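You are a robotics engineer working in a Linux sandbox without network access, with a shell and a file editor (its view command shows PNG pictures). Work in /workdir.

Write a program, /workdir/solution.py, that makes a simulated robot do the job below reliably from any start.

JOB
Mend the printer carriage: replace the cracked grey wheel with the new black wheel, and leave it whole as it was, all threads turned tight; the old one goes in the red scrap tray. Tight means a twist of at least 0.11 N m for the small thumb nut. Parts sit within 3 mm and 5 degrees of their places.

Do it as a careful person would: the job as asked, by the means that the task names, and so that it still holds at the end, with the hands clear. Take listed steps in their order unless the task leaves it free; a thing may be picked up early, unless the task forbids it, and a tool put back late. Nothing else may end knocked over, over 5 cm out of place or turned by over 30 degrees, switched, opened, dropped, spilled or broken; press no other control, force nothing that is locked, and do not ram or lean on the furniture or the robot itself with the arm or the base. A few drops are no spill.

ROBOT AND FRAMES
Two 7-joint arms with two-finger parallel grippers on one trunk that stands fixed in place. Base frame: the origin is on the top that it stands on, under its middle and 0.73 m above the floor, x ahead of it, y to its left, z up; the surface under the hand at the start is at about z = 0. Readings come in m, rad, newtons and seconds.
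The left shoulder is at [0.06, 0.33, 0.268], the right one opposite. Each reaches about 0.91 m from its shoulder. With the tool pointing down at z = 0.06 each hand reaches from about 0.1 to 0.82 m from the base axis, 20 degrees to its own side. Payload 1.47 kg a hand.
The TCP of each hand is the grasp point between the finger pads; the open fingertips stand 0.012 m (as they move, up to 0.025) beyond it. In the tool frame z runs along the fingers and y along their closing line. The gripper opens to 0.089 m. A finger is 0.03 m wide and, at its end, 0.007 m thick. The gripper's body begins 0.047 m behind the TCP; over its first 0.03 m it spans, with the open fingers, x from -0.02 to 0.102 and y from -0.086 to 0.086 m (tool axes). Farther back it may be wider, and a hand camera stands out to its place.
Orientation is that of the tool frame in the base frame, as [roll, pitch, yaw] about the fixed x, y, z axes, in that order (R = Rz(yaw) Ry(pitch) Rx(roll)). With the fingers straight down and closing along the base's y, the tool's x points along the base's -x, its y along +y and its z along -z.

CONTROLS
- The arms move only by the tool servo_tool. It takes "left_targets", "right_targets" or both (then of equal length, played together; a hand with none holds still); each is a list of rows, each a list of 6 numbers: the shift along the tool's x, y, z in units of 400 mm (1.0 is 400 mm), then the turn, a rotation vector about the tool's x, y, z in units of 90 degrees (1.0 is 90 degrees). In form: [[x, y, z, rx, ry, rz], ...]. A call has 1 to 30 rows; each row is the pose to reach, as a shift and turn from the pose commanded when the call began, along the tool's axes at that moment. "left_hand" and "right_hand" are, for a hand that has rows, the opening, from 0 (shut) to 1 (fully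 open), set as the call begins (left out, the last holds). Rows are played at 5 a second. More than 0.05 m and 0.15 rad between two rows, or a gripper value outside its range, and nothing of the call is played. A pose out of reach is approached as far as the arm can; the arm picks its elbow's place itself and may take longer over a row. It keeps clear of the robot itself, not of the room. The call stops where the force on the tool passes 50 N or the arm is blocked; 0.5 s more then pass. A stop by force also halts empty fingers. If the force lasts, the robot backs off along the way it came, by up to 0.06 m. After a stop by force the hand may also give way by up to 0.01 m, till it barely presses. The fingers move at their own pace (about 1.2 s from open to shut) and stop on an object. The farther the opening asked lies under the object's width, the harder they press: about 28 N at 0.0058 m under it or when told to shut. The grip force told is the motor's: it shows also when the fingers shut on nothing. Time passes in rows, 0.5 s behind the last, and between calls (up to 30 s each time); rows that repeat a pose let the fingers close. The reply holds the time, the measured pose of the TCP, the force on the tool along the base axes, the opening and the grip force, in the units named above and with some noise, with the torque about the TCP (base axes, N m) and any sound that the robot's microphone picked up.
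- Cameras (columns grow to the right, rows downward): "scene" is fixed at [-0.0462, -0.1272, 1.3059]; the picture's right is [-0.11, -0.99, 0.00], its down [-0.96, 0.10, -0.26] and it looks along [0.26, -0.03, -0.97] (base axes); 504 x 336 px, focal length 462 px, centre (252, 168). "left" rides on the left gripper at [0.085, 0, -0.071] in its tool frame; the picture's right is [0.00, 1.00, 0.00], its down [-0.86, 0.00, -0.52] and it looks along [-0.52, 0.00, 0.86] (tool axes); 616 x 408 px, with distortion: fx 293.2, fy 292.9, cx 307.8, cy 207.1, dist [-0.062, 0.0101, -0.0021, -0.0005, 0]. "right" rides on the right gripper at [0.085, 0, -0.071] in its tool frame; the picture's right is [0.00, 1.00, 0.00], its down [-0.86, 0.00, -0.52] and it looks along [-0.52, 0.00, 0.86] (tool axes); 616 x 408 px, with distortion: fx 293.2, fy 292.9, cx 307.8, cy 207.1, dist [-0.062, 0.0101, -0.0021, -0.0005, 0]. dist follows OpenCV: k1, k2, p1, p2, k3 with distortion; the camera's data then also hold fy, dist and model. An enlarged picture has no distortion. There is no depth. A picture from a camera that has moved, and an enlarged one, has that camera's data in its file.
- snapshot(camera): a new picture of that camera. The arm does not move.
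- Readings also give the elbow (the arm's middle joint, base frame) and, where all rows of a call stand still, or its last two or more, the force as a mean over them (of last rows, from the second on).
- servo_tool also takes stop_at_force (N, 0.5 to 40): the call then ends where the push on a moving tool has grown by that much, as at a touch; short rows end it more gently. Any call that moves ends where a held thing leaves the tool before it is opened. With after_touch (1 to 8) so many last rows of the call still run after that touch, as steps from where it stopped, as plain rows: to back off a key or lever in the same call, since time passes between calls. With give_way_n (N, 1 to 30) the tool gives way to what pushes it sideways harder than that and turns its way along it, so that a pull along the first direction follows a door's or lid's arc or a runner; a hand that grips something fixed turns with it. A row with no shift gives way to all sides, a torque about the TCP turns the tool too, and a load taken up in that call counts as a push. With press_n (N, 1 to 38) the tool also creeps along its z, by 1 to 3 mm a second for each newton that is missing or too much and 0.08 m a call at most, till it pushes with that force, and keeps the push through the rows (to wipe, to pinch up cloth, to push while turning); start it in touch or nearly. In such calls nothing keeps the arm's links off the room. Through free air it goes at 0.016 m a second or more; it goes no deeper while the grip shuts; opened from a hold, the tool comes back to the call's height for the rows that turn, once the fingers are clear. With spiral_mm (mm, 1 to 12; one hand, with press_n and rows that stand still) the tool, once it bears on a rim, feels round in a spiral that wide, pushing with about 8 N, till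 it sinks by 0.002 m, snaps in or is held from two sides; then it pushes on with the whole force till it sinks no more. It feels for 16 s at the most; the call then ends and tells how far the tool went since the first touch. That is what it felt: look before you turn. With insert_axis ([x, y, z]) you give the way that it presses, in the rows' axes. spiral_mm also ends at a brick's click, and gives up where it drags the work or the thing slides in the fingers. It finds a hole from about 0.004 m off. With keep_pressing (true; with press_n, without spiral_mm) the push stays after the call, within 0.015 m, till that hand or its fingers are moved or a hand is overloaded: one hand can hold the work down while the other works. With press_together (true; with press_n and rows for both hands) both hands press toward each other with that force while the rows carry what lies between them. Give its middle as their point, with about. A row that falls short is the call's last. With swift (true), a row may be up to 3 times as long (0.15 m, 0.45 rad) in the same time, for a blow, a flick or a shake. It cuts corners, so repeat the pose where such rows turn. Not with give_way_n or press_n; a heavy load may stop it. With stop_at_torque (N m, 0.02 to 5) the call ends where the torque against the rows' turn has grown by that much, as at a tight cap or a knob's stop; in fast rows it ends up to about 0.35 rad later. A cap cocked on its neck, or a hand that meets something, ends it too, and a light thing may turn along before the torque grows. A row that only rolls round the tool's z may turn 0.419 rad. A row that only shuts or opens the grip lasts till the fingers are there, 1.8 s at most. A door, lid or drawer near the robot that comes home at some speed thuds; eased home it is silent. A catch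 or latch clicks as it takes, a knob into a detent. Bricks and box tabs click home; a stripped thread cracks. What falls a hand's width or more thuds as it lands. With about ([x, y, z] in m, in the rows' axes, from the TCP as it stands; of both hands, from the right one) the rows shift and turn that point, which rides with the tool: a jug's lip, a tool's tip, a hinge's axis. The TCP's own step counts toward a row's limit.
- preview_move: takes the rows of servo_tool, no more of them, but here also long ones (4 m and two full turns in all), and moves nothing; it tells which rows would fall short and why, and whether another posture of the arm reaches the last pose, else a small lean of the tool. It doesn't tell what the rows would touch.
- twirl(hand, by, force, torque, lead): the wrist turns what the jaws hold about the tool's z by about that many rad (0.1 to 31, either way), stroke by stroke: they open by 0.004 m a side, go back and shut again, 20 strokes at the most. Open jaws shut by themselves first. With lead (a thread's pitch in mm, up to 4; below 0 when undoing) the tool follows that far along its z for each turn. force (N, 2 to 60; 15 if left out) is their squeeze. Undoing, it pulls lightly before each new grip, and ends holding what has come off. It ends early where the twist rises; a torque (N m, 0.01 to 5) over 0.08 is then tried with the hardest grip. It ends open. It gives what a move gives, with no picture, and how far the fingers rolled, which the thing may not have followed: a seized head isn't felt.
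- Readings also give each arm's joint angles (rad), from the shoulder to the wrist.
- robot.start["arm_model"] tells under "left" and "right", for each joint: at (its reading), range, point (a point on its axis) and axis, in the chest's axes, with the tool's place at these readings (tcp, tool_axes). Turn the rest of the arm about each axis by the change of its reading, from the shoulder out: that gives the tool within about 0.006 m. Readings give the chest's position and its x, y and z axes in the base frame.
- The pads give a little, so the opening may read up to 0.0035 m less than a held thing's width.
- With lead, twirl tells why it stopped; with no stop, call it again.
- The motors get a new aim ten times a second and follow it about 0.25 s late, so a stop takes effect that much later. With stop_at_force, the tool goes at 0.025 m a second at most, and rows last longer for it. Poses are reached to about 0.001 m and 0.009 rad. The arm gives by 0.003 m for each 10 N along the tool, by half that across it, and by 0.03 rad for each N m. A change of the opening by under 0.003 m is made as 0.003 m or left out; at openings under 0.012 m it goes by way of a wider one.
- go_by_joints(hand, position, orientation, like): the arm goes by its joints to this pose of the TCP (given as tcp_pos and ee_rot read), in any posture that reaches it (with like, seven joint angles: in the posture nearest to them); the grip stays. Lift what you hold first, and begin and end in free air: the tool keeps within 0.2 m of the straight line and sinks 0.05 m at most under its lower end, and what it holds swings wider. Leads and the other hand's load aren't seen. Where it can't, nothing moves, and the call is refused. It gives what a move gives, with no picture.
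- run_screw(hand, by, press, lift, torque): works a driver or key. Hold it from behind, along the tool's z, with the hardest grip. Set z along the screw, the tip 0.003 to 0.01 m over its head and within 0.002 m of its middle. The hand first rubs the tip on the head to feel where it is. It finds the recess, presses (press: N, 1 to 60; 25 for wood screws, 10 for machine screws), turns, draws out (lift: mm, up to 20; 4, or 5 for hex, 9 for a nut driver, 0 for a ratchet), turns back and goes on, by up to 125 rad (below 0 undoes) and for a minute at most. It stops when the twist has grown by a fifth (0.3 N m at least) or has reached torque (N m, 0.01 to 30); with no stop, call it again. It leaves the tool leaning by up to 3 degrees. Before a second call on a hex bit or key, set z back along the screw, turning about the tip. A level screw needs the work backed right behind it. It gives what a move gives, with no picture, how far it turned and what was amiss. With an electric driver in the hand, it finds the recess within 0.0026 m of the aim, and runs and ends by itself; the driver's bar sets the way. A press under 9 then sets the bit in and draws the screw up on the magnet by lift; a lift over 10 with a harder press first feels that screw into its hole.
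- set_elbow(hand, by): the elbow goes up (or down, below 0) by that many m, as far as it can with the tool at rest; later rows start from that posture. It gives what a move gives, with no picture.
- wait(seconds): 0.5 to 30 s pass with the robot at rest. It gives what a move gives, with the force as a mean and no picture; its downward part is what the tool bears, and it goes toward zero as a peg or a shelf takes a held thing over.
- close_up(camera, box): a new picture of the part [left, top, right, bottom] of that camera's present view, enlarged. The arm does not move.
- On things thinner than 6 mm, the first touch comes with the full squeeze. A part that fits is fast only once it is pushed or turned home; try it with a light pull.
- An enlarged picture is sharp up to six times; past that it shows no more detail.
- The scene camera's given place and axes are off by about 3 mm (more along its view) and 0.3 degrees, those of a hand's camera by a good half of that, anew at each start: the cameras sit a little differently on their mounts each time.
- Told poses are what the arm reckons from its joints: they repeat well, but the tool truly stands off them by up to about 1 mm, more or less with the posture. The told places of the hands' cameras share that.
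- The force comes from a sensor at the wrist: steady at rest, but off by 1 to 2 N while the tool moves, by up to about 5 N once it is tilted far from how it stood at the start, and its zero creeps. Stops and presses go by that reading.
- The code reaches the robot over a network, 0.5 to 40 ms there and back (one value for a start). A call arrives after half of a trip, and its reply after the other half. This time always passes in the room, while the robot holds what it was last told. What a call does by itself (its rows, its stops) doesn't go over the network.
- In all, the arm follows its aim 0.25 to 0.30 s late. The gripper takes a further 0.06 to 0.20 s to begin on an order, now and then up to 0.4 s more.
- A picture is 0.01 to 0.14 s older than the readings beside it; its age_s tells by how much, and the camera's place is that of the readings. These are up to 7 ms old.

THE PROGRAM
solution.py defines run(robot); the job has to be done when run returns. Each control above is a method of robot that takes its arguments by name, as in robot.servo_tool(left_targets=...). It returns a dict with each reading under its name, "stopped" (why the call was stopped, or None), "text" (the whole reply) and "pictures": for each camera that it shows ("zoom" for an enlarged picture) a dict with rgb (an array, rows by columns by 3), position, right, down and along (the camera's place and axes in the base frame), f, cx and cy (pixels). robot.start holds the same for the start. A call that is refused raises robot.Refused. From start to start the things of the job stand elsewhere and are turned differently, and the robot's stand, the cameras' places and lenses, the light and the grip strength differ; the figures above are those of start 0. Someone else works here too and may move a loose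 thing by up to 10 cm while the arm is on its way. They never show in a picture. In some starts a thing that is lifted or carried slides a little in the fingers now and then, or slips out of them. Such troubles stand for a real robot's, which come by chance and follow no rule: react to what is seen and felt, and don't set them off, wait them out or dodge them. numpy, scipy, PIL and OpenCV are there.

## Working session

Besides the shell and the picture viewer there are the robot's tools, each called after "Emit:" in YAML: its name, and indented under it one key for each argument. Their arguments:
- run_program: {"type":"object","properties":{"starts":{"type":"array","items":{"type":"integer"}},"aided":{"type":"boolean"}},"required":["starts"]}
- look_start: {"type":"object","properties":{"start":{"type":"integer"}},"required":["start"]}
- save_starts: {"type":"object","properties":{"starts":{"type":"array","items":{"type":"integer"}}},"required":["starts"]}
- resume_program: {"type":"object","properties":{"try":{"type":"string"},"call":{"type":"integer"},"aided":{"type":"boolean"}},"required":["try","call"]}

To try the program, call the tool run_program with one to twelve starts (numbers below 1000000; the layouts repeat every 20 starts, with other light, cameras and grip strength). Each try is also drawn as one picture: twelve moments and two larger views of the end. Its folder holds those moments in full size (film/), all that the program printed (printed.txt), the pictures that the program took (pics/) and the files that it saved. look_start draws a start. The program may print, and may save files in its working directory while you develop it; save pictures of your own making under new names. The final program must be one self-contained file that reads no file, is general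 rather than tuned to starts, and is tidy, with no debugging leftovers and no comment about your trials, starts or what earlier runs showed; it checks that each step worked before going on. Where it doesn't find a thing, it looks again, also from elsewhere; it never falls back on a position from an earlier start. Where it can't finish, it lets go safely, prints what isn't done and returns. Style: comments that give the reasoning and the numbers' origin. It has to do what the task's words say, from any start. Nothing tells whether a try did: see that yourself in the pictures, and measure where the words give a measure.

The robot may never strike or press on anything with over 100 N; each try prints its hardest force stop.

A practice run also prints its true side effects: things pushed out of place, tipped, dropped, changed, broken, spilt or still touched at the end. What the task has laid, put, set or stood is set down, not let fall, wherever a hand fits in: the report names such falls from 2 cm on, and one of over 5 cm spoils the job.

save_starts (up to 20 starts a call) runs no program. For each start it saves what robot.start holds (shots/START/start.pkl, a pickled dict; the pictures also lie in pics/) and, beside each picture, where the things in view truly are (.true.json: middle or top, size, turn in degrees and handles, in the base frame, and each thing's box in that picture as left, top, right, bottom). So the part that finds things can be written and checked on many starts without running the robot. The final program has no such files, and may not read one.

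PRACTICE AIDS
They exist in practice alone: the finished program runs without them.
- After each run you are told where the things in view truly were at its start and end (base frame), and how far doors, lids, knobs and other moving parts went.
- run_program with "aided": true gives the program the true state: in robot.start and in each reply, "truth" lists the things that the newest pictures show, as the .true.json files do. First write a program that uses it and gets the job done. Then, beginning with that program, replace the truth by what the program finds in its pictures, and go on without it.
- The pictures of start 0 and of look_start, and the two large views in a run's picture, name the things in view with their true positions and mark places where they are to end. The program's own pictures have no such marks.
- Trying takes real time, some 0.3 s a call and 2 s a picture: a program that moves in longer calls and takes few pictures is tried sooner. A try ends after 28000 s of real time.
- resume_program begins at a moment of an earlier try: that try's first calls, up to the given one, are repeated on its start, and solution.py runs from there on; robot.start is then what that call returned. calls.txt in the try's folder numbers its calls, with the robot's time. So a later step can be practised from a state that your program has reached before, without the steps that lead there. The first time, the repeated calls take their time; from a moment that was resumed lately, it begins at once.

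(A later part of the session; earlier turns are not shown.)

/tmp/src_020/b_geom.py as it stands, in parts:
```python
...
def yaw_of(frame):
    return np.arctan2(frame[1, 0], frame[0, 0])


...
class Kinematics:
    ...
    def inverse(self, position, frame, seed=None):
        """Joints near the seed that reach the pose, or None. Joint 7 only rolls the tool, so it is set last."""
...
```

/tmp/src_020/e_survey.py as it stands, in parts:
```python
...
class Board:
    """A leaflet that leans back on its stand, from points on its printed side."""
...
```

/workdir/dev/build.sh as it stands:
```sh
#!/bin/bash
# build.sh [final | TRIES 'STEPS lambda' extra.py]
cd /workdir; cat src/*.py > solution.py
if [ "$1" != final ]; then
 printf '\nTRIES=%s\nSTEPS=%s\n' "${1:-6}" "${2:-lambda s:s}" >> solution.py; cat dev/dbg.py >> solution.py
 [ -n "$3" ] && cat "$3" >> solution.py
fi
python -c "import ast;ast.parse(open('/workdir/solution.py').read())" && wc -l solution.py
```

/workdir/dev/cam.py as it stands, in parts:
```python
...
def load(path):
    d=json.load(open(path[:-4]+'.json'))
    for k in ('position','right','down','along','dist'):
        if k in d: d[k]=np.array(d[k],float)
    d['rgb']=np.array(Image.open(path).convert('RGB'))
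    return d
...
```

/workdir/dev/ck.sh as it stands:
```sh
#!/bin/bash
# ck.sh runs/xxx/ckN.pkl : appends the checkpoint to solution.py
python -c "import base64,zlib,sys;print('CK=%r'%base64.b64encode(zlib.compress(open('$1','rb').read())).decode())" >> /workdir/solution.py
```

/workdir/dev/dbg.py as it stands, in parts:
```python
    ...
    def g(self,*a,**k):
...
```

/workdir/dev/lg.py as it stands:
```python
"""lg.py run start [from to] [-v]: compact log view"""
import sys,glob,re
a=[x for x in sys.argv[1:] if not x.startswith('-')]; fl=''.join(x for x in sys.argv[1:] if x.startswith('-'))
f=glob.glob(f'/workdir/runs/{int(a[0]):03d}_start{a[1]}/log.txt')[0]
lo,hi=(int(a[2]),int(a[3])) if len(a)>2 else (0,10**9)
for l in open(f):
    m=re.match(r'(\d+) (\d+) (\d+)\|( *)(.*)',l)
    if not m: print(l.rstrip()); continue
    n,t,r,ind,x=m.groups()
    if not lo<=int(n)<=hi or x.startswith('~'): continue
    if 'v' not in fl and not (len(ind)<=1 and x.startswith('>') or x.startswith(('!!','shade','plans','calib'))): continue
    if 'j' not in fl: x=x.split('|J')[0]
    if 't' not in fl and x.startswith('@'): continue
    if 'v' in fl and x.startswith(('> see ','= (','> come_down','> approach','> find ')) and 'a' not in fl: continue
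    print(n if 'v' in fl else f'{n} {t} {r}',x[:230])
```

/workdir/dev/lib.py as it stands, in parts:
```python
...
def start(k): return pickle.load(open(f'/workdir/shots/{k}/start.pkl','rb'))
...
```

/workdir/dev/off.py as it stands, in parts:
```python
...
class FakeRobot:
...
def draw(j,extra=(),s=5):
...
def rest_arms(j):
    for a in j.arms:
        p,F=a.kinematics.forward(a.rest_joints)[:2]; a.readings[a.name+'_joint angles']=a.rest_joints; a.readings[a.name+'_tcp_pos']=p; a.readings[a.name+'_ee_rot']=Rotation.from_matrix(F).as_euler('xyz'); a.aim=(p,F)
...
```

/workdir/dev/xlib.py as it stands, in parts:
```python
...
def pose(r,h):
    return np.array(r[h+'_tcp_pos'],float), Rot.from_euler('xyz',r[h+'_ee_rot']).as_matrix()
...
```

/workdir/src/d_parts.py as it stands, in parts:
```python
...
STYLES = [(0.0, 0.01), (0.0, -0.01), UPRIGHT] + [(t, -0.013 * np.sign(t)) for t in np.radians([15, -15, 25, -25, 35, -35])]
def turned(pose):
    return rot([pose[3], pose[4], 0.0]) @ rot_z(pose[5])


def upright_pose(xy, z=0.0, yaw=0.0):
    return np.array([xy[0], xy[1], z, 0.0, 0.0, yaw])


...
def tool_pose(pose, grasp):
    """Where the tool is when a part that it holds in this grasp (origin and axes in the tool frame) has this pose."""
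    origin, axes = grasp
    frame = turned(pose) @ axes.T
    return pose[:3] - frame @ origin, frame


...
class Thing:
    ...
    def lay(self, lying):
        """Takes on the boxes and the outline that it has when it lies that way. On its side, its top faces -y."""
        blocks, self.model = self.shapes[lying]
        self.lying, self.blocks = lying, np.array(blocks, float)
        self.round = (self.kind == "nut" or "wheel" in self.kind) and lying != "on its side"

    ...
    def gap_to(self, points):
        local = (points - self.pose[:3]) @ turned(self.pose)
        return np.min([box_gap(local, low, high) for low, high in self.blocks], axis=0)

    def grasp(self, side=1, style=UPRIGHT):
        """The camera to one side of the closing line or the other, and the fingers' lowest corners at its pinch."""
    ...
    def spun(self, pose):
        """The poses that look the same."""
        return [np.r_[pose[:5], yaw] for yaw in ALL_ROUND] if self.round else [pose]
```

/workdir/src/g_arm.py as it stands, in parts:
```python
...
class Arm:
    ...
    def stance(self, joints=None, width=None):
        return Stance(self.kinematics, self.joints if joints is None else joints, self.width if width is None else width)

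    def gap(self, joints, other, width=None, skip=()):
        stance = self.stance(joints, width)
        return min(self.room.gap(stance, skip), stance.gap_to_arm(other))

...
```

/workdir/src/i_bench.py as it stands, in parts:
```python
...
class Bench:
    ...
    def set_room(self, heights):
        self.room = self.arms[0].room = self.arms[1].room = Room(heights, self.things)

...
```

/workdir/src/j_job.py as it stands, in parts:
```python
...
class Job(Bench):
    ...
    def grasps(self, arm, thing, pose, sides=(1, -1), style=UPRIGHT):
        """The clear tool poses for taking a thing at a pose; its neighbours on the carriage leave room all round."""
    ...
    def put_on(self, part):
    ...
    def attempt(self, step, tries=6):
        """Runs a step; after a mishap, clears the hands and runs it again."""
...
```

View /workdir/runs/026_start34/film.png

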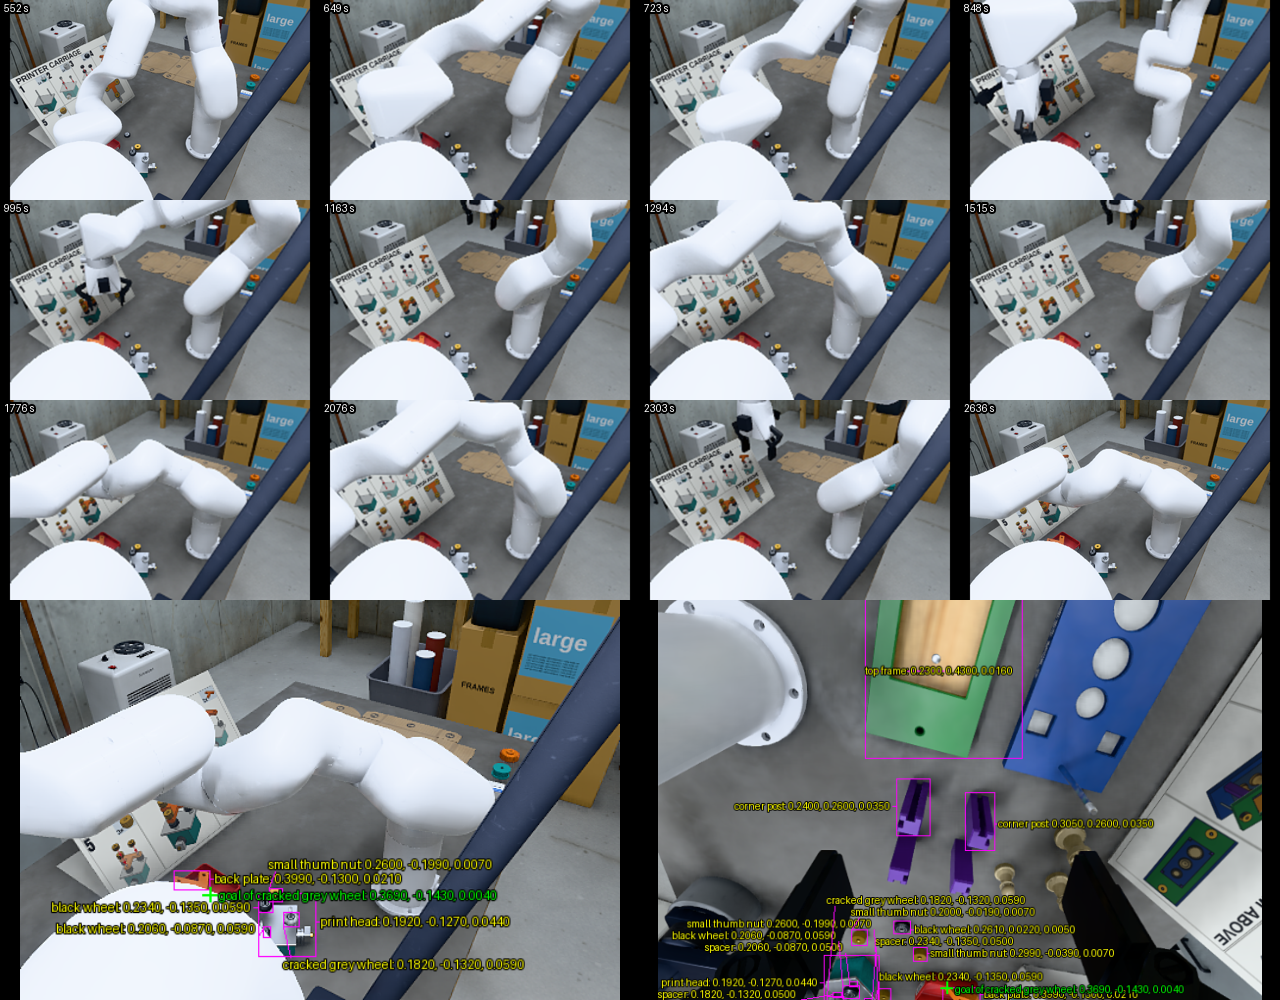

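```bash
cd /workdir; python dev/lg.py 26 34 339 366 -v | cut -c1-170 | grep -v "^[0-9]* fit" | tail -22; echo ....; python dev/lg.py 26 34 435 486 -v | cut -c1-190 | grep -v "^[0-9]* fit"
```

```text
352 > take  thumb nut 1 right (-1) (-0.1745, -0.0090)
352 > pick_up  thumb nut 1 (-1) ((-0.1745, -0.0090))
353 # se r hand=0.382 n=5 P 184.4,90.4,200.6 150 F -0.1,0.0,-1.2 T 0.0 w 0.0336  
354 # se r force=8 hand=0.382 n=4 P 183.8,89.6,88.0 150 F 0.1,0.0,-1.1 T 0.0 w 0.0336  
356 # se r force=8 n=1 P 188.2,88.4,88.3 150 F -0.1,0.4,-0.9 T -0.02 w 0.0336  
357 # se r force=8 n=1 P 187.9,88.7,63.2 150 F -0.3,0.4,-0.9 T -0.01 w 0.0336  
358 # se r force=8 n=2 P 192.3,85.5,32.0 150 F 0.0,0.3,-1.0 T 0.01 w 0.0336  
359 # se r force=8 n=1 P 193.9,85.4,29.4 150 F -0.3,0.3,-1.2 T 0.0 w 0.0336  
360 # se r force=8 n=1 P 192.9,85.1,29.0 150 F -0.4,0.4,-0.9 T -0.01 w 0.0336  
360 > grab  thumb nut 1 [0.2047 0.0786 0.     0.     0.     0.    ]
361 # se r hand=0.18 n=1 P 192.9,84.9,28.9 150 F -0.2,0.1,-0.9 T -0.01 w 0.0156  
361 !! the fingers didn't shut on the thumb nut 1
361 > let_go 
362 # se r hand=0.382 n=1 P 192.9,84.9,28.9 150 F -0.2,0.2,-1.0 T 0.0 w 0.0336  
363 # se r n=1 P 190.7,86.3,48.4 150 F -0.6,0.4,-1.3 T 0.0 w 0.0336  
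364 # se r n=4 P 191.0,86.6,144.9 150 F 0.3,0.3,-0.9 T -0.03 w 0.0336  
364 > fetch  thumb nut 1 right
364 > turn_over  thumb nut 1 right
364 > take  thumb nut 1 right (-1) (-0.1745, -0.0090)
364 > pick_up  thumb nut 1 (-1) ((-0.1745, -0.0090))
365 # se r hand=0.382 n=1 P 183.8,90.1,144.7 150 F 0.1,0.2,-1.2 T -0.01 w 0.0336  
366 # se r force=8 hand=0.382 n=2 P 183.2,90.4,87.5 150 F 0.1,0.3,-0.9 T -0.01 w 0.0336  
....
435 # se r n=2 P 298.9,-38.9,68.3 165 F 0.0,0.4,-1.3 T -0.01 w 0.0339  
435 > turn_over  back plate right
435 > take  back plate right (-1) (-0.6981, -0.0080)
435 > pick_up_anyhow  back plate (right, left)
435 > pick_up  back plate
436 # se r hand=0.326 n=3 P 298.5,-38.9,145.2 165 F 0.4,0.6,-1.6 T 0.01 w 0.0291  
437 # se r hand=0.326 n=17 P 269.7,29.6,145.2 45 F 0.4,0.6,-1.0 T 0.0 w 0.0291  
438 # se r force=8 hand=0.326 n=2 P 269.7,28.7,86.8 45 F 0.2,0.7,-1.3 T 0.01 w 0.0291  
440 # se r hand=0.327 n=3 P 269.5,28.8,169.7 45 F 0.2,1.0,-1.3 T 0.01 w 0.0291  
441 # se r hand=0.327 n=6 P 180.5,-143.7,169.8 45 F 0.3,1.0,-1.4 T 0.0 w 0.0291  
443 # se r hand=1.0 n=4 P 180.5,-144.3,299.8 45 F 0.7,1.4,-1.3 T -0.01 w 0.0888  
444 # se r hand=1.0 n=6 P 265.4,25.3,300.1 30 F 0.0,0.7,-1.3 T 0.01 w 0.0888  
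446 # se r hand=1.0 n=9 P 265.1,24.8,299.9 91 F 0.3,0.9,-1.6 T 0.01 w 0.0888  
448 # se r hand=1.0 n=9 P 265.5,25.0,300.0 31 F 0.4,0.7,-1.5 T 0.0 w 0.0888  
449 > try_places  back plate <3>
449 > inspect  back plate [0.265  0.025  0.     0.     0.     5.4454]
450 # se r hand=1.0 n=1 P 265.5,25.0,299.9 30 F 0.3,0.6,-1.2 T 0.01 w 0.0888  
451 # se r hand=1.0 n=3 P 265.1,24.6,199.6 30 F 0.7,0.7,-1.0 T 0.0 w 0.0888  
453 # se r hand=0.326 n=3 P 268.0,28.4,199.8 45 F 0.4,0.8,-1.3 T 0.0 w 0.0297  
454 # se r force=8 hand=0.326 n=4 P 269.0,27.7,88.0 45 F 0.0,0.7,-1.4 T 0.01 w 0.0291  
456 # se r force=8 n=1 P 268.5,28.9,88.3 45 F 0.4,0.6,-1.3 T 0.01 w 0.0297  
457 # se r force=8 n=1 P 268.5,28.5,62.7 45 F 0.2,0.7,-1.2 T 0.0 w 0.0291  
458 # se r force=8 n=2 P 268.4,28.9,31.9 45 F 0.1,0.8,-1.5 T 0.01 w 0.0291  
459 # se r force=8 n=1 P 268.7,28.9,28.1 45 F 0.4,0.6,-1.4 T 0.0 w 0.0291  
459 > grab  back plate [0.2645 0.0246 0.     0.     0.     5.5005]
460 # se r hand=0.124 n=1 P 268.7,29.0,28.0 45 F 0.4,0.7,-1.3 T 0.0 w 0.0171  
461 # se r n=2 P 268.7,28.4,68.5 45 F 0.1,0.9,-1.7 T 0.01 w 0.0171  
461 > park  right (-1) (-0.6981, -0.0080)
462 # se r n=3 P 269.0,28.8,145.6 45 F 0.2,0.8,-1.2 T 0.01 w 0.0171  
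463 # se r n=3 P 245.9,52.2,143.9 30 F 0.4,0.6,-1.4 T 0.0 w 0.0171  
464 # se r force=8 n=3 P 247.1,52.0,62.2 30 F 0.5,0.8,-1.5 T 0.0 w 0.0171  
464 > set_down  [ 0.242   0.0489  0.0342  0.0006 -0.0054 -1.0427] 0.0000 True
464 > see_in_hand 
465 = True
466 # se r force=6 n=2 P 245.8,52.0,30.8 30 F 0.4,0.3,-1.7 T 0.01 w 0.0171  
467 # se r force=4.0 n=14 P 246.1,52.6,28.6 30 F 0.4,0.6,-1.1 T 0.02 w 0.0171 stopped in row 5 (right hand): the force on the tool changed by as much as was asked; the commanded pose now lie
468 # se r hand=0.326 n=1 P 246.1,52.6,28.6 30 F 0.3,0.7,-1.5 T 0.02 w 0.0291  
469 # se r n=2 P 245.8,52.1,68.6 30 F 0.6,0.6,-1.5 T 0.01 w 0.0291  
469 > pick_up  back plate (-1) ((-0.6981, -0.0080))
470 # se r force=8 hand=0.326 n=1 P 246.0,52.5,100.3 30 F 0.3,0.7,-1.5 T 0.0 w 0.0291  
471 # se r force=8 hand=0.326 n=20 P 238.6,47.5,100.0 174 F 0.3,0.9,-1.8 T 0.01 w 0.0291  
472 # se r force=8 hand=0.326 n=5 P 236.5,46.2,99.6 -150 F 0.3,1.0,-1.7 T 0.0 w 0.0291  
474 # se r n=2 P 236.7,45.9,145.4 -150 F -0.1,0.8,-1.2 T -0.02 w 0.0291  
475 # se r n=6 P 215.5,34.0,144.7 -150 F 0.2,0.8,1.0 T -0.07 w 0.0291  
476 # se r force=8 n=3 P 216.2,34.3,59.6 -150 F 0.0,0.6,1.0 T -0.05 w 0.0291  
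477 # se r force=8 n=2 P 233.8,43.8,36.3 -150 F 0.3,0.9,1.1 T -0.06 w 0.0291  
478 # se r force=8 n=1 P 234.9,45.7,32.8 -150 F 0.6,0.9,1.4 T -0.05 w 0.0291  
478 > grab  back plate [ 0.2407  0.0486  0.0015  0.      0.     -1.0483]
479 # se r hand=0.124 n=1 P 234.8,45.8,32.9 -150 F 0.3,0.8,1.5 T -0.06 w 0.0171  
480 # se r n=2 P 219.0,35.5,66.2 -150 F 0.1,0.9,1.2 T -0.09 w 0.0171  
480 > park  right
481 # se r n=8 P 218.3,35.1,340.2 -150 F -0.4,0.7,1.0 T -0.09 w 0.0171  
482 # se r n=20 P 267.6,54.6,339.6 71 F -1.1,0.1,2.0 T 0.01 w 0.0171  
483 # se r n=9 P 278.6,58.9,340.6 46 F -1.6,0.2,3.1 T 0.01 w 0.0108 heard: thud stopped in row 5 (right hand): the held thing left the tool; the commanded pose is now the measured one 
483 !! the back plate slipped out of the fingers
483 > let_go 
484 # go r  P 174.9,-107.1,359.6 -30 F 0.3,0.7,-1.6 T 0.0 w 0.0108  
485 # se r hand=0.121 n=1 P 175.0,-107.1,359.5 -30 F 0.3,0.6,-1.5 T 0.0 w 0.0108  
486 # se r hand=0.121 n=6 P 175.7,-107.4,170.1 -30 F 0.1,0.8,-1.7 T 0.01 w 0.0108  
```

```bash
cd /workdir; cat > dev/x3.py <<'E'

def experiment(j):
    global RUN_SINK
    try:
        j.attempt(lambda:j.put_on(j.plate)); print('carriage',j.carriage.pose[[0,1,5]])
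        for n,s in zip(j.nuts,(0.002,0.002,0.003)):
            RUN_SINK=s; j.attempt(lambda:j.put_on(n)); print('sink',s,'carriage',j.carriage.pose[[0,1,5]])
    except Stuck as e: print('stuck',e)
E
dev/build.sh 3 'lambda s:s' dev/x3.py && dev/ck.sh runs/020_start34/ck297.pkl
```

```text
2268 solution.py
```

Emit:
resume_program:
  try: "020_start34"
  call: 297
  aided: true

```text
start 34: the program ran to its end; ended at 890 s after 200 calls; force stops 0; side effects: none; picture: runs/027_start34/film.png
truly, at the start (base frame, m): print head middle [0.135, -0.117, 0.044], turned -90.0 degrees; black wheel middle [0.331, -0.233, 0.005], turned 70.0 degrees; black wheel middle [0.167, -0.089, 0.059], turned -90.0 degrees; back plate middle [0.146, -0.117, 0.07], turned -90.0 degrees; small thumb nut middle [0.124, -0.117, 0.084], turned -90.0 degrees; small thumb nut middle [0.167, -0.089, 0.084], turned -90.0 degrees; small thumb nut middle [0.167, -0.145, 0.084], turned -90.0 degrees; cracked grey wheel middle [0.124, -0.117, 0.059], turned -90.0 degrees; red scrap tray top [0.369, -0.141, 0.004], turned -97.0 degrees; leaflet middle [0.559, -0.252, 0.133], turned -94.0 degrees; red scrap tray middle [0.369, -0.141, 0.012], turned -97.0 degrees; resin bishop middle [0.445, 0.17, 0.028], turned 180.0 degrees; resin pawn middle [0.37, 0.17, 0.022], turned 180.0 degrees; brown flat box left back ear middle [0.395, -0.688, 0.002], turned to 0.0 degrees (shut 90.0, open 0.0); brown flat box left side middle [0.283, -0.688, 0.002], turned to 0.0 degrees (shut 90.0, open 0.0); resin rook middle [0.425, 0.245, 0.025], turned 180.0 degrees
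truly, at the end (base frame, m): print head middle [0.18, -0.116, 0.044], turned -106.0 degrees; black wheel middle [0.331, -0.233, 0.005], turned 70.0 degrees; black wheel middle [0.219, -0.099, 0.059], turned -106.0 degrees; black wheel middle [0.203, -0.152, 0.059], turned -106.0 degrees; back plate middle [0.19, -0.119, 0.07], turned -106.0 degrees; small thumb nut middle [0.17, -0.113, 0.084], turned -18.0 degrees; small thumb nut middle [0.219, -0.098, 0.084], turned -67.0 degrees; small thumb nut middle [0.221, -0.067, 0.007], turned 67.0 degrees; cracked grey wheel middle [0.17, -0.113, 0.059], turned -106.0 degrees; red scrap tray top [0.369, -0.141, 0.004], turned -97.0 degrees; mold base middle [0.37, 0.43, 0.049], turned -90.0 degrees; top frame middle [0.23, 0.43, 0.016], turned -90.0 degrees; red scrap tray middle [0.369, -0.141, 0.012], turned -97.0 degrees; leaflet middle [0.589, 0.43, 0.133], turned -90.0 degrees; leaflet middle [0.559, -0.252, 0.133], turned -94.0 degrees; corner post middle [0.305, 0.26, 0.035], turned 0.0 degrees
truly, parts that move: brown flat box left back ear turns from 90 (shut) to 0 (open) degrees: 0 at the start, 0 to 0 on the way, 0 at the end; brown flat box left side turns from 90 (shut) to 0 (open) degrees: 0 at the start, 0 to 0 on the way, 0 at the end; brown flat box left lid wing turns from 90 (shut) to 0 (open) degrees: 0 at the start, 0 to 0 on the way, 0 at the end; brown flat box left front ear turns from 90 (shut) to 0 (open) degrees: -0 at the start, -0 to -0 on the way, -0 at the end
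carriage [ 0.182  -0.1339 -1.0433]
sink 0.002 carriage [ 0.1828 -0.1341 -1.3823]
sink 0.002 carriage [ 0.1697 -0.1143  4.4298]
Mishap: the fingers didn't shut on the thumb nut 3.
Mishap: the right hand can't get at the thumb nut 3.
Mishap: neither hand gets at the thumb nut 3.
stuck neither hand gets at the thumb nut 3
calls 497 clock 890.4 real 2532
```

```bash
cd /workdir; python dev/lg.py 27 34 | cut -c1-170 | head -40; python dev/lg.py 27 34 318 372 -v | cut -c1-190 | grep -v "^[0-9]* fit" | grep -A40 screw_down
```

```text
297 0 1669 > put_on  back plate
328 591 1718 > put_on  thumb nut 1
376 703 2090 > put_on  thumb nut 2
435 826 2453 > put_on  thumb nut 3
443 838 2464 !! the fingers didn't shut on the thumb nut 3
443 838 2464 > let_go 
446 842 2466 > put_on  thumb nut 3
462 863 2488 !! the right hand can't get at the thumb nut 3
462 863 2488 > let_go 
462 863 2488 > survey 
497 890 2527 > put_on  thumb nut 3
497 890 2532 !! neither hand gets at the thumb nut 3
349 > screw_down  thumb nut 1
349 > run_nut  thumb nut 1 34.6991 0.0020
350 # se r hand=0.225 n=12 P 183.7,-132.3,108.7 -112 F 1.8,2.1,3.0 T 0.03 w 0.0216  
351 # se r hand=0.315 n=18 P 182.8,-133.4,108.5 -151 F 0.5,0.5,-1.3 T 0.02 w 0.0279  
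352 # se r hand=0.225 n=18 P 182.8,-133.0,107.9 -112 F -0.5,-0.2,4.3 T 0.03 w 0.0219  
353 # se r hand=0.315 n=18 P 182.7,-133.8,108.6 -151 F 0.4,0.6,-1.5 T 0.01 w 0.0276  
354 # se r hand=0.225 n=18 P 182.6,-132.3,107.8 -112 F -1.0,0.8,3.8 T 0.03 w 0.0219  
355 # se r hand=0.315 n=18 P 182.7,-132.5,107.5 -151 F 0.5,0.6,-1.2 T 0.0 w 0.0279  
356 # se r hand=0.225 n=18 P 182.5,-132.7,106.8 -112 F -0.9,0.3,3.9 T 0.02 w 0.0219  
357 # se r hand=0.315 n=18 P 182.6,-133.8,106.6 -151 F 0.6,0.3,-1.6 T 0.01 w 0.0276  
358 # se r hand=0.225 n=18 P 182.5,-132.8,105.4 -112 F -0.7,1.4,1.6 T 0.03 w 0.0216  
359 # se r hand=0.315 n=18 P 182.8,-133.4,106.3 -151 F 0.7,0.5,-1.4 T 0.02 w 0.0279  
360 # se r hand=0.225 n=18 P 182.7,-132.6,105.4 -112 F -1.2,0.1,4.0 T 0.03 w 0.0216  
361 # se r hand=0.315 n=13 P 182.4,-133.3,105.7 93 F 0.4,0.5,-1.3 T 0.01 w 0.0279  
362 # se r hand=0.225 n=13 P 183.1,-132.1,104.9 -112 F 2.6,1.3,2.4 T 0.02 w 0.0216  
362 = False
362 > run_nut  thumb nut 1 12.0000 0.0012 0.1000
363 # se r hand=0.315 n=17 P 182.6,-133.7,103.1 -174 F 0.2,0.4,-1.2 T 0.02 w 0.0279  
364 # se r torque=0.04 hand=0.225 n=29 P 182.7,-132.9,102.8 43 F -0.1,-0.4,2.3 T 0.02 w 0.0219  
365 # se r torque=0.04 hand=0.225 n=28 P 182.9,-133.1,102.7 8 F 0.4,-0.3,-0.6 T -0.06 w 0.0219 stopped in row 11 (right hand): the torque grew by the amount asked; the commanded pose is now 
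365 = True
366 # se r hand=0.36 n=1 P 182.9,-133.1,102.6 8 F 0.5,0.2,-1.4 T 0.0 w 0.0321  
366 > let_go 
367 # se r hand=0.382 n=1 P 182.9,-133.1,102.6 8 F 0.5,0.3,-1.5 T 0.0 w 0.0348  
368 # se r n=1 P 182.8,-132.9,122.4 7 F 0.2,0.6,-1.5 T 0.01 w 0.0348  
369 # se r n=1 P 182.5,-133.7,144.9 8 F 0.5,0.4,-1.4 T 0.0 w 0.0348  
370 # se r hand=0.391 n=1 P 182.8,-132.9,170.0 8 F 0.6,0.7,-1.4 T 0.01 w 0.0348  
371 # se r hand=0.391 n=4 P 175.4,-137.0,170.3 30 F 0.3,0.2,-1.5 T 0.01 w 0.0348  
```

```bash
cd /workdir; python dev/lg.py 27 34 435 464 -v | cut -c1-170 | grep -v "# se" | head -50; ls runs/027_start34/*.pkl; cat > dev/t21.py <<'E'
exec(open('/workdir/dev/off.py').read())
def from_ck(f,k):
    S=pickle.load(open(f,'rb')); r=FakeRobot(k%20); st=dict(S['start']); st['pictures']=r.start['pictures']; r.start.update(st); j=Job(r)
    for t,d in zip(j.things,S['things']): t.__dict__.update(d); t.lay(t.lying)
    j.boards=[]
    for d in S['boards']: x=Board.__new__(Board); x.__dict__.update(d); j.boards.append(x)
    j.set_room(S['H']); rest_arms(j); j.arm=j.arms[S['arm']]; j.worker=None if S['worker'] is None else j.arms[S['worker']]; return j
E
cat dev/t21.py > /tmp/t.py; cat >> /tmp/t.py <<'E'
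j=from_ck('/workdir/runs/027_start34/ck435.pkl',34)
n=j.nuts[2]; n.pose=upright_pose((.221,-.067))
print([(t.name,t.pose) for t in j.things if t.pose is not None])
print([[len(j.grasps(a,n,n.pose,style=s)) for s in STYLES] for a in j.arms])
Image.fromarray(draw(j)).save('/tmp/m.png')
E
python /tmp/t.py
```

```text
435 fit 219.4,-99.4,76.6 253.8 d 0.6,-0.0,0.0,0.0,0.0,0.0 s 0.93
435 fit 219.4,-99.4,76.7 253.8 d 0.6,-0.0,0.0,0.0,0.0,0.0 s 0.93
435 > put_on  thumb nut 3
435 > fetch  thumb nut 3 right <2>
435 > take  thumb nut 3 right <2> (0.0000, 0.0000)
435 > pick_up  thumb nut 3 <2> ((0.0000, 0.0000))
438 fit 200.4,-20.1,-0.3 -89.9 d -0.1,-0.0,0.0,0.0,0.0,0.0 s 0.95
442 > grab  thumb nut 3 [ 0.2004 -0.0201 -0.0003  0.      0.     -1.5692]
443 !! the fingers didn't shut on the thumb nut 3
443 > let_go 
446 > put_on  thumb nut 3
446 > fetch  thumb nut 3 right <2>
446 > take  thumb nut 3 right <2> (0.0000, 0.0000)
446 > pick_up  thumb nut 3 <2> ((0.0000, 0.0000))
449 fit 203.4,-28.9,-0.3 -89.9 d 3.1,-8.8,0.0,0.0,0.0,0.0 s 0.00
452 fit 170.0,-114.3,-0.1 253.7 d 0.3,-0.0,-0.0,0.0,0.0,-1.5 s 0.85
452 fit 170.1,-114.3,-0.1 253.8 d 0.3,-0.0,-0.0,0.0,0.0,-1.0 s 0.73
459 > try_places  thumb nut 3 <3>
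459 > inspect  thumb nut 3 [ 0.221 -0.069  0.     0.     0.     0.   ]
462 fit 221.4,-69.2,0.0 0.0 d 0.4,-0.2,0.0,0.0,0.0,0.0 s 0.53
462 fit 221.4,-67.9,0.0 0.0 d 0.4,1.1,0.0,0.0,0.0,0.0 s 0.99
462 !! the right hand can't get at the thumb nut 3
462 > let_go 
462 > survey 
463 # go r  P 220.7,-67.9,330.4 90 F 0.2,0.6,-1.6 T -0.01 w 0.0888  
464 # go r  P 330.1,-490.2,359.9 -90 F 0.2,0.5,-1.5 T 0.01 w 0.0888  
runs/027_start34/ck297.pkl
runs/027_start34/ck328.pkl
runs/027_start34/ck376.pkl
runs/027_start34/ck435.pkl
[('carriage', array([ 0.17 , -0.114, -0.   ,  0.   ,  0.   ,  4.43 ])), ('scrap tray', array([ 0.369, -0.143,  0.   ,  0.   ,  0.   ,  1.466])), ('black wheel', array([ 0.331, -0.234,  0.   ,  0.   ,  0.   ,  0.   ])), ('thumb nut 3', array([ 0.221, -0.067,  0.   ,  0.   ,  0.   ,  0.   ]))]
[[0, 0, 0, 0, 0, 0, 0, 0, 0], [0, 0, 0, 0, 0, 0, 0, 0, 0]]
```

```bash
cd /workdir; cat dev/t21.py > /tmp/t.py; cat >> /tmp/t.py <<'E'
j=from_ck('/workdir/runs/027_start34/ck435.pkl',34)
n=j.nuts[2]; n.pose=upright_pose((.221,-.067))
print((n.pose[:3]-j.carriage.pose[:3])@turned(j.carriage.pose))
for a in j.arms:
  for s in STYLES:
    best=[]
    for p in n.spun(n.pose):
        P,F=tool_pose(p,n.grasp(1,s)); q=a.kinematics.inverse(P,F)
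        if q is None: continue
        st=a.stance(q,n.opening); g=j.carriage.gap_to(st.points); k=g.argmin()
        best.append((round(j.room.gap(st,[n])*1000),round(g.min()*1000),int(np.degrees(yaw_of(F)-j.carriage.pose[5])%360),((st.points[k]-P)@F).round(3),round(q[6],1)))
    best.sort(key=lambda x:-x[0]); print(a.name,np.degrees(s[0]).round(),s[1],len(best),best[:2])
E
python /tmp/t.py; grep -n "def carriage_model" -A32 src/f_fit.py
```

```text
[-0.06   0.036  0.   ]
left 0.0 0.01 24 [(1, 1, 1, array([ 0.028,  0.055, -0.042]), np.float64(-0.7)), (0, 0, 346, array([ 0.028, -0.024, -0.067]), np.float64(-0.9))]
left 0.0 -0.01 24 [(1, 1, 181, array([-0.028, -0.055, -0.042]), np.float64(2.5)), (0, 0, 166, array([-0.028,  0.024, -0.067]), np.float64(2.2))]
left 0.0 0.0 24 [(-9, -9, 346, array([ 0.028, -0.008, -0.042]), np.float64(-0.9)), (-9, -9, 1, array([ 0.028,  0.055, -0.042]), np.float64(-0.6))]
left 15.0 -0.013 24 [(-8, -8, 1, array([0.015, 0.027, 0.025]), np.float64(-1.2)), (-9, -9, 346, array([ 0.015, -0.017,  0.025]), np.float64(-1.5))]
left -15.0 0.013 24 [(-8, -8, 181, array([-0.015, -0.027,  0.025]), np.float64(1.9)), (-9, -9, 166, array([-0.015,  0.017,  0.025]), np.float64(1.6))]
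left 25.0 -0.013 24 [(-6, -6, 1, array([0.015, 0.027, 0.025]), np.float64(-1.9)), (-9, -9, 346, array([ 0.015, -0.017,  0.025]), np.float64(-2.0))]
left -25.0 0.013 24 [(-6, -6, 181, array([-0.015, -0.027,  0.025]), np.float64(1.3)), (-9, -9, 166, array([-0.015,  0.017,  0.025]), np.float64(1.1))]
left 35.0 -0.013 24 [(-4, -4, 1, array([0.015, 0.027, 0.025]), np.float64(-2.4)), (-7, -7, 346, array([ 0.015, -0.017,  0.025]), np.float64(-2.3))]
left -35.0 0.013 24 [(-4, -4, 181, array([-0.015, -0.027,  0.025]), np.float64(0.8)), (-7, -7, 166, array([-0.015,  0.017,  0.025]), np.float64(0.8))]
right 0.0 0.01 24 [(0, 0, 346, array([ 0.028, -0.024, -0.067]), np.float64(3.1)), (0, 0, 1, array([ 0.028,  0.055, -0.067]), np.float64(2.9))]
right 0.0 -0.01 24 [(1, 1, 181, array([-0.028, -0.055, -0.067]), np.float64(-0.3)), (0, 0, 166, array([-0.028,  0.024, -0.067]), np.float64(-0.0))]
right 0.0 0.0 24 [(-9, -9, 346, array([ 0.028, -0.008, -0.055]), np.float64(3.1)), (-9, -9, 166, array([-0.028,  0.008, -0.055]), np.float64(-0.0))]
right 15.0 -0.013 24 [(-8, -8, 1, array([0.015, 0.027, 0.025]), np.float64(3.0)), (-9, -9, 346, array([ 0.015, -0.017,  0.025]), np.float64(3.1))]
right -15.0 0.013 24 [(-8, -8, 181, array([-0.015, -0.027,  0.025]), np.float64(-0.2)), (-9, -9, 166, array([-0.015,  0.017,  0.025]), np.float64(-0.0))]
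right 25.0 -0.013 23 [(-6, -6, 1, array([0.015, 0.027, 0.025]), np.float64(3.0)), (-9, -9, 346, array([ 0.015, -0.017,  0.025]), np.float64(3.1))]
right -25.0 0.013 23 [(-6, -6, 181, array([-0.015, -0.027,  0.025]), np.float64(-0.1)), (-9, -9, 166, array([-0.015,  0.017,  0.025]), np.float64(-0.0))]
right 35.0 -0.013 20 [(-4, -4, 1, array([0.015, 0.027, 0.025]), np.float64(3.0)), (-7, -7, 346, array([ 0.015, -0.017,  0.025]), np.float64(3.1))]
right -35.0 0.013 20 [(-4, -4, 181, array([-0.015, -0.027,  0.025]), np.float64(-0.1)), (-7, -7, 166, array([-0.015,  0.017,  0.025]), np.float64(-0.0))]
198:def carriage_model(wheels, plate, nuts):
199-    """The carriage with the wheels (three flags), the plate and the nuts (three heights or None) that are on it."""
200-    corners = DECK_MIDDLE + (DECK_HALF - 0.0004) * np.array([[-1, -1], [1, -1], [1, 1], [-1, 1]])
201-    outlines, cylinders = [polygon(corners, DECK_Z + 0.002)], []
202-    for xy, wheel, nut in zip(STUDS, wheels, nuts):
203-        cylinders.append((xy, STUD_RADIUS, WHEEL_SEAT, STUD_TOP))
204-        if wheel:
205-            cylinders.append((xy, WHEEL_RADIUS, WHEEL_SEAT, WHEEL_SEAT + WHEEL_HEIGHT))
206-        if nut is None:
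207-            outlines.append(circle(xy, STUD_TOP, 0.0015))
208-        else:
209-            outlines += nut_outlines(xy, nut)
210-            cylinders.append((xy, NUT_RADIUS, nut, nut + NUT_HEIGHT))
211-        if not plate:
212-            outlines += wheel_outlines(xy, WHEEL_SEAT) if wheel else [circle(xy, WHEEL_SEAT, 0.006)]
213-    if plate:
214-        outlines += plate_outlines(PLATE_SEAT)
215-        spine = [(0, y) for y in np.linspace(0, 0.043, 6)] + [(x, 0.043) for x in np.linspace(-0.028, 0.028, 8)]
216-        cylinders += [(np.array(xy), 0.01, PLATE_SEAT, PLATE_SEAT + PLATE_HEIGHT) for xy in spine]
217-    return Model(outlines, cylinders)
218-
219-
220-def brightness(view, points):
221-    pixels = view.project(points).astype(np.float32)[None]
222-    return cv2.remap(view.rgb.mean(-1).astype(np.float32), pixels, None, cv2.INTER_LINEAR)[0]
223-
224-
225-def tyre_shade(view, pose):
226-    """A wheel's bevel against its bright ring. Glare lights up a black tyre's flat side, but never all its bevel."""
227-    bevel = brightness(view, pose[:3] + circle((0, 0), WHEEL_HEIGHT - 0.001, 0.011)[:, 0])
228-    ring = brightness(view, pose[:3] + circle((0, 0), WHEEL_HEIGHT, 0.00715)[:, 0])
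229-    return float(np.percentile(bevel, 40) / max(np.median(ring), 1.0))
```

```bash
cd /workdir; ls runs/027_start34/pics | tail -42 | grep png | head -8;  ls runs/027_start34/pics/*.png | wc -l
```

```text
503_zoom.png
506_right.png
508_right.png
510_right.png
513_zoom.png
517_left.png
519_left.png
521_left.png
44
```

```bash
cd /workdir; ls runs/027_start34/pics/*.png | xargs -n1 basename | tr '\n' ' '; python - <<'E'
from PIL import Image
import glob
fs=['506_right','510_right','513_zoom','503_zoom']
M=Image.new('RGB',(1232,816))
for k,f in enumerate(fs): M.paste(Image.open(f'/workdir/runs/027_start34/pics/{f}.png').resize((616,408)),(k%2*616,k//2*408))
M.save('/tmp/m.png')
E
```

```text
343_zoom.png 354_zoom.png 359_zoom.png 370_zoom.png 372_zoom.png 375_zoom.png 384_zoom.png 390_zoom.png 419_zoom.png 421_zoom.png 423_zoom.png 426_zoom.png 436_zoom.png 441_zoom.png 470_zoom.png 473_right.png 475_right.png 477_right.png 480_zoom.png 483_zoom.png 485_zoom.png 488_zoom.png 500_zoom.png 503_zoom.png 506_right.png 508_right.png 510_right.png 513_zoom.png 517_left.png 519_left.png 521_left.png 523_left.png 525_left.png 527_left.png 529_left.png 531_left.png 534_right.png 536_right.png 538_right.png 541_right.png 543_right.png 545_right.png 547_right.png 549_right.png 
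```

View /tmp/m.png

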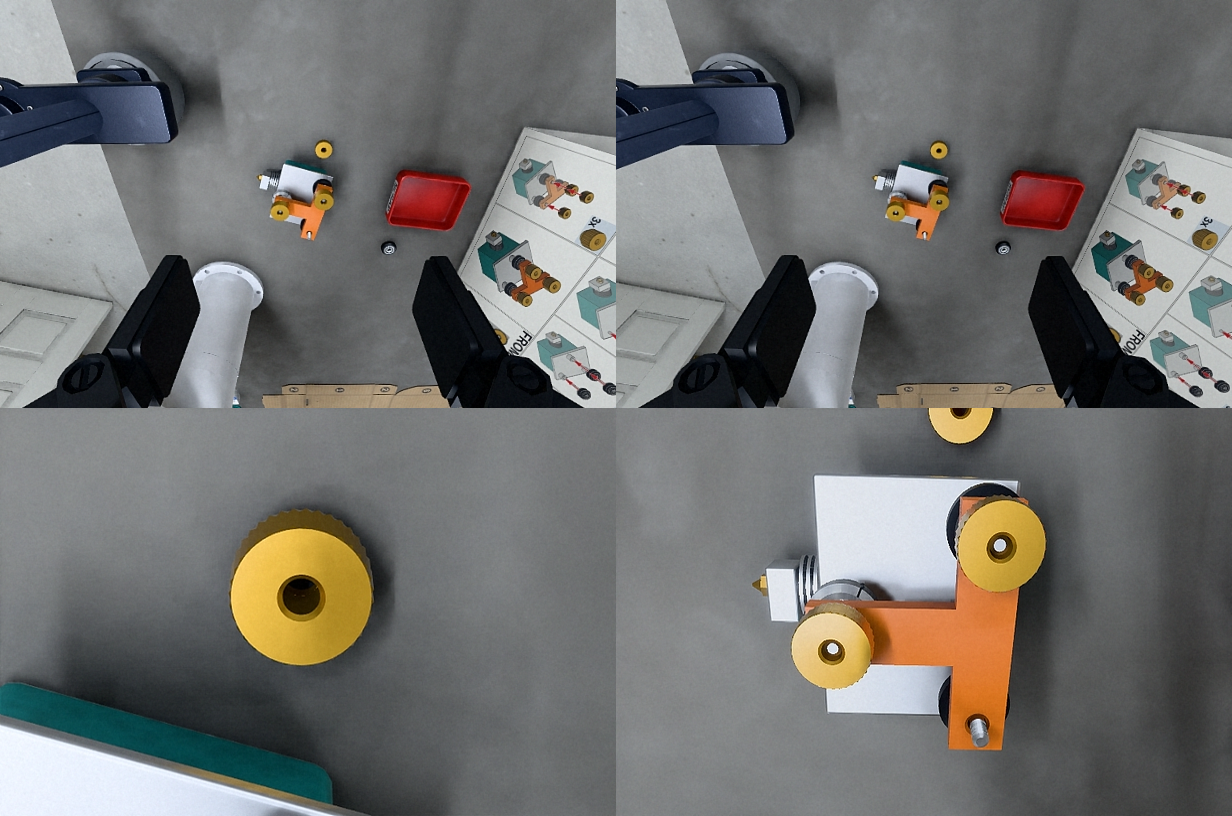

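```bash
cd /workdir; cat src/h_plan.py
```

```text
# ----------------------------------------------------------------------------
# Who holds, who turns, and from where
# ----------------------------------------------------------------------------

GRIP_RISE = TIP_ABOVE + tip_length(2 * NUT_RADIUS)  # the TCP over the underside of a nut that it holds
NUT_OPEN = 0.032
ROLLS = np.linspace(-ROLL_LIMIT, ROLL_LIMIT, 39)
WRENCH_ROLL = 0.6  # a nut goes from snug to tight in 0.2 rad, so three times that is room enough


def rolled_stances(kinematics, place, seed=None):
    """The arm gripping a nut over a place, at each of the ROLLS of its last joint, in the order of tightening."""
    joints = kinematics.inverse(at(place, NUT_SEAT + GRIP_RISE), tool_frame(0), seed)
    if joints is None:
        return []
    return [Stance(kinematics, np.r_[joints[:6], kinematics.roll_sense * roll], NUT_OPEN) for roll in ROLLS]


def free_stroke(gaps):
    """The first and the last of the ROLLS in the longest stretch that keeps 0.01 m clear."""
    labels, count = ndimage.label(np.array(gaps) > 0.01)
    if not count:
        return 0, 0
    return tuple(np.flatnonzero(labels == np.argmax(np.bincount(labels)[1:]) + 1)[[0, -1]])


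def hold_pose(pose, side, slope):
    """Where a hand pinches the deck's edges from one of its four sides, sloping down toward it, camera below.

    That way all of the hand stays behind its fingertips, and the other hand gets at every nut.
    """
    inward = rot_z(side * np.pi / 2)[:2, 0]
    depth, width = abs(inward) @ DECK_HALF, 2 * abs(inward[::-1]) @ DECK_HALF
    # The pads' upper corners overlap the deck by 0.012 m, at its height.
    ahead = tip_length(width) * np.cos(slope) + 0.015 * np.sin(slope)
    below = tip_length(width) * np.sin(slope) - 0.015 * np.cos(slope)
    position = placed(pose, at(DECK_MIDDLE - inward * (depth - 0.012 + ahead), DECK_Z + 0.001 + below))
    return position, tool_frame(pose[5] + side * np.pi / 2 + np.pi, slope - np.pi / 2), width


def backed_off(position, frame):
    return position - 0.035 * frame[:, 2] + 0.02 * UP


def holding_stances(arm, carriage, pose):
    """(side, slope, stance, joints before it, clearance) for the postures in which an arm can hold the carriage."""
    room, kinematics = arm.room, arm.kinematics
    for side, slope in itertools.product(range(4), np.radians([42, 48])):
        position, frame, _ = hold_pose(pose, side, slope)
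        if room.gap_to(position + hand_shape(FULL_OPEN)[1] @ frame.T, [carriage]).min() < LEAST_GAP:
            continue
        tried = []
        for swivel, flip in itertools.product((0.0, -0.8, 0.8), (0.0, -2.0, 2.0)):
            seed = kinematics.upright(position - 0.25 * frame[:, 2]) + [-swivel, 0, swivel, 0, flip, 0, 0]
            joints = kinematics.inverse(position, frame, seed)
            if joints is None or any(np.abs(joints - known).max() < 0.25 for known in tried):
                continue
            tried.append(joints)
            before = kinematics.inverse(backed_off(position, frame), frame, joints)
            # With joint 6 near 0, joints 5 and 7 line up, and small moves would swing the wrist about.
            if before is None or np.abs([joints[[4, 6]], before[[4, 6]]]).max() > ROLL_LIMIT or joints[5] < 0.25:
                continue
            stance = Stance(kinematics, joints, FULL_OPEN)
            gap = min(room.gap(stance, [carriage]), room.gap(Stance(kinematics, before, FULL_OPEN), [carriage]))
            if gap >= LEAST_GAP:
                yield side, slope, stance, before, gap


def plan_holds(worker, carriage, pose):
    """The ways for one arm to wrench each nut of the carriage at this pose while the other arm holds it."""
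    holds = list(holding_stances(worker.other, carriage, pose))
    over = [rolled_stances(worker.kinematics, placed(pose, at(xy, 0))) for xy in STUDS] if holds else [[]]
    if not all(over):
        return []
    alone = [[worker.room.gap(stance, [carriage]) for stance in row] for row in over]
    stroke = min(np.diff(ROLLS[list(free_stroke(row))])[0] for row in alone)
    window, plans = int(round(WRENCH_ROLL / (ROLLS[1] - ROLLS[0]))) + 1, []
    for side, slope, held, before, gap in holds if stroke > 1.5 else []:
        yaws = []
        # The links are only roughly known, and the arms pick their elbows' places, so keep the two well apart.
        links = min((cdist(row[0].centres, held.centres) - row[0].radii[:, None] - held.radii).min() for row in over)
        for row, free in zip(over, alone):
            if min(gap, links - 0.015) < LEAST_GAP:
                break
            # The turning hand's camera has to point away from the holding hand.
            gaps = [min(g, s.gap_to_arm(held)) if s.frame[:, 0] @ held.frame[:, 2] > 0 else -1 for s, g in zip(row, free)]
            worst = ndimage.minimum_filter1d(np.array(gaps, float), window, mode="constant", cval=-1)
            best = np.argmax(np.minimum(worst, 0.03) - 0.0005 * np.abs(ROLLS))
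            gap = min(gap, worst[best])
            yaws.append(yaw_of(row[best].frame) - pose[5])
        if len(yaws) == 3 and gap >= LEAST_GAP:
            merit = min(gap, 0.01) + 0.001 * stroke + 0.03 * min(links, 0.1)
            plans.append(SimpleNamespace(worker=worker, side=side, slope=slope, before=before, yaws=yaws, gap=gap, merit=merit))
    return plans


def nearby_poses(pose, step, turn_step):
    """Other poses for the carriage, up to four steps away and three round; the least change first."""
    middle, poses = placed(pose, at(DECK_MIDDLE, 0)), []
    for i, j, k in itertools.product(range(-4, 5), range(-4, 5), range(-3, 4)):
        place, yaw = middle + step * np.array([i, j, 0]), pose[5] + k * turn_step
        change = np.hypot(i, j) + 0.7 * abs(k) + 0.1 * np.hypot(place[0] - 0.32, place[1])  # ties go to the open middle
        poses.append((change, upright_pose(place - rot_z(yaw) @ at(DECK_MIDDLE, 0), pose[2], yaw)))
    return [pose for _, pose in sorted(poses, key=lambda item: item[0])][1:]
```

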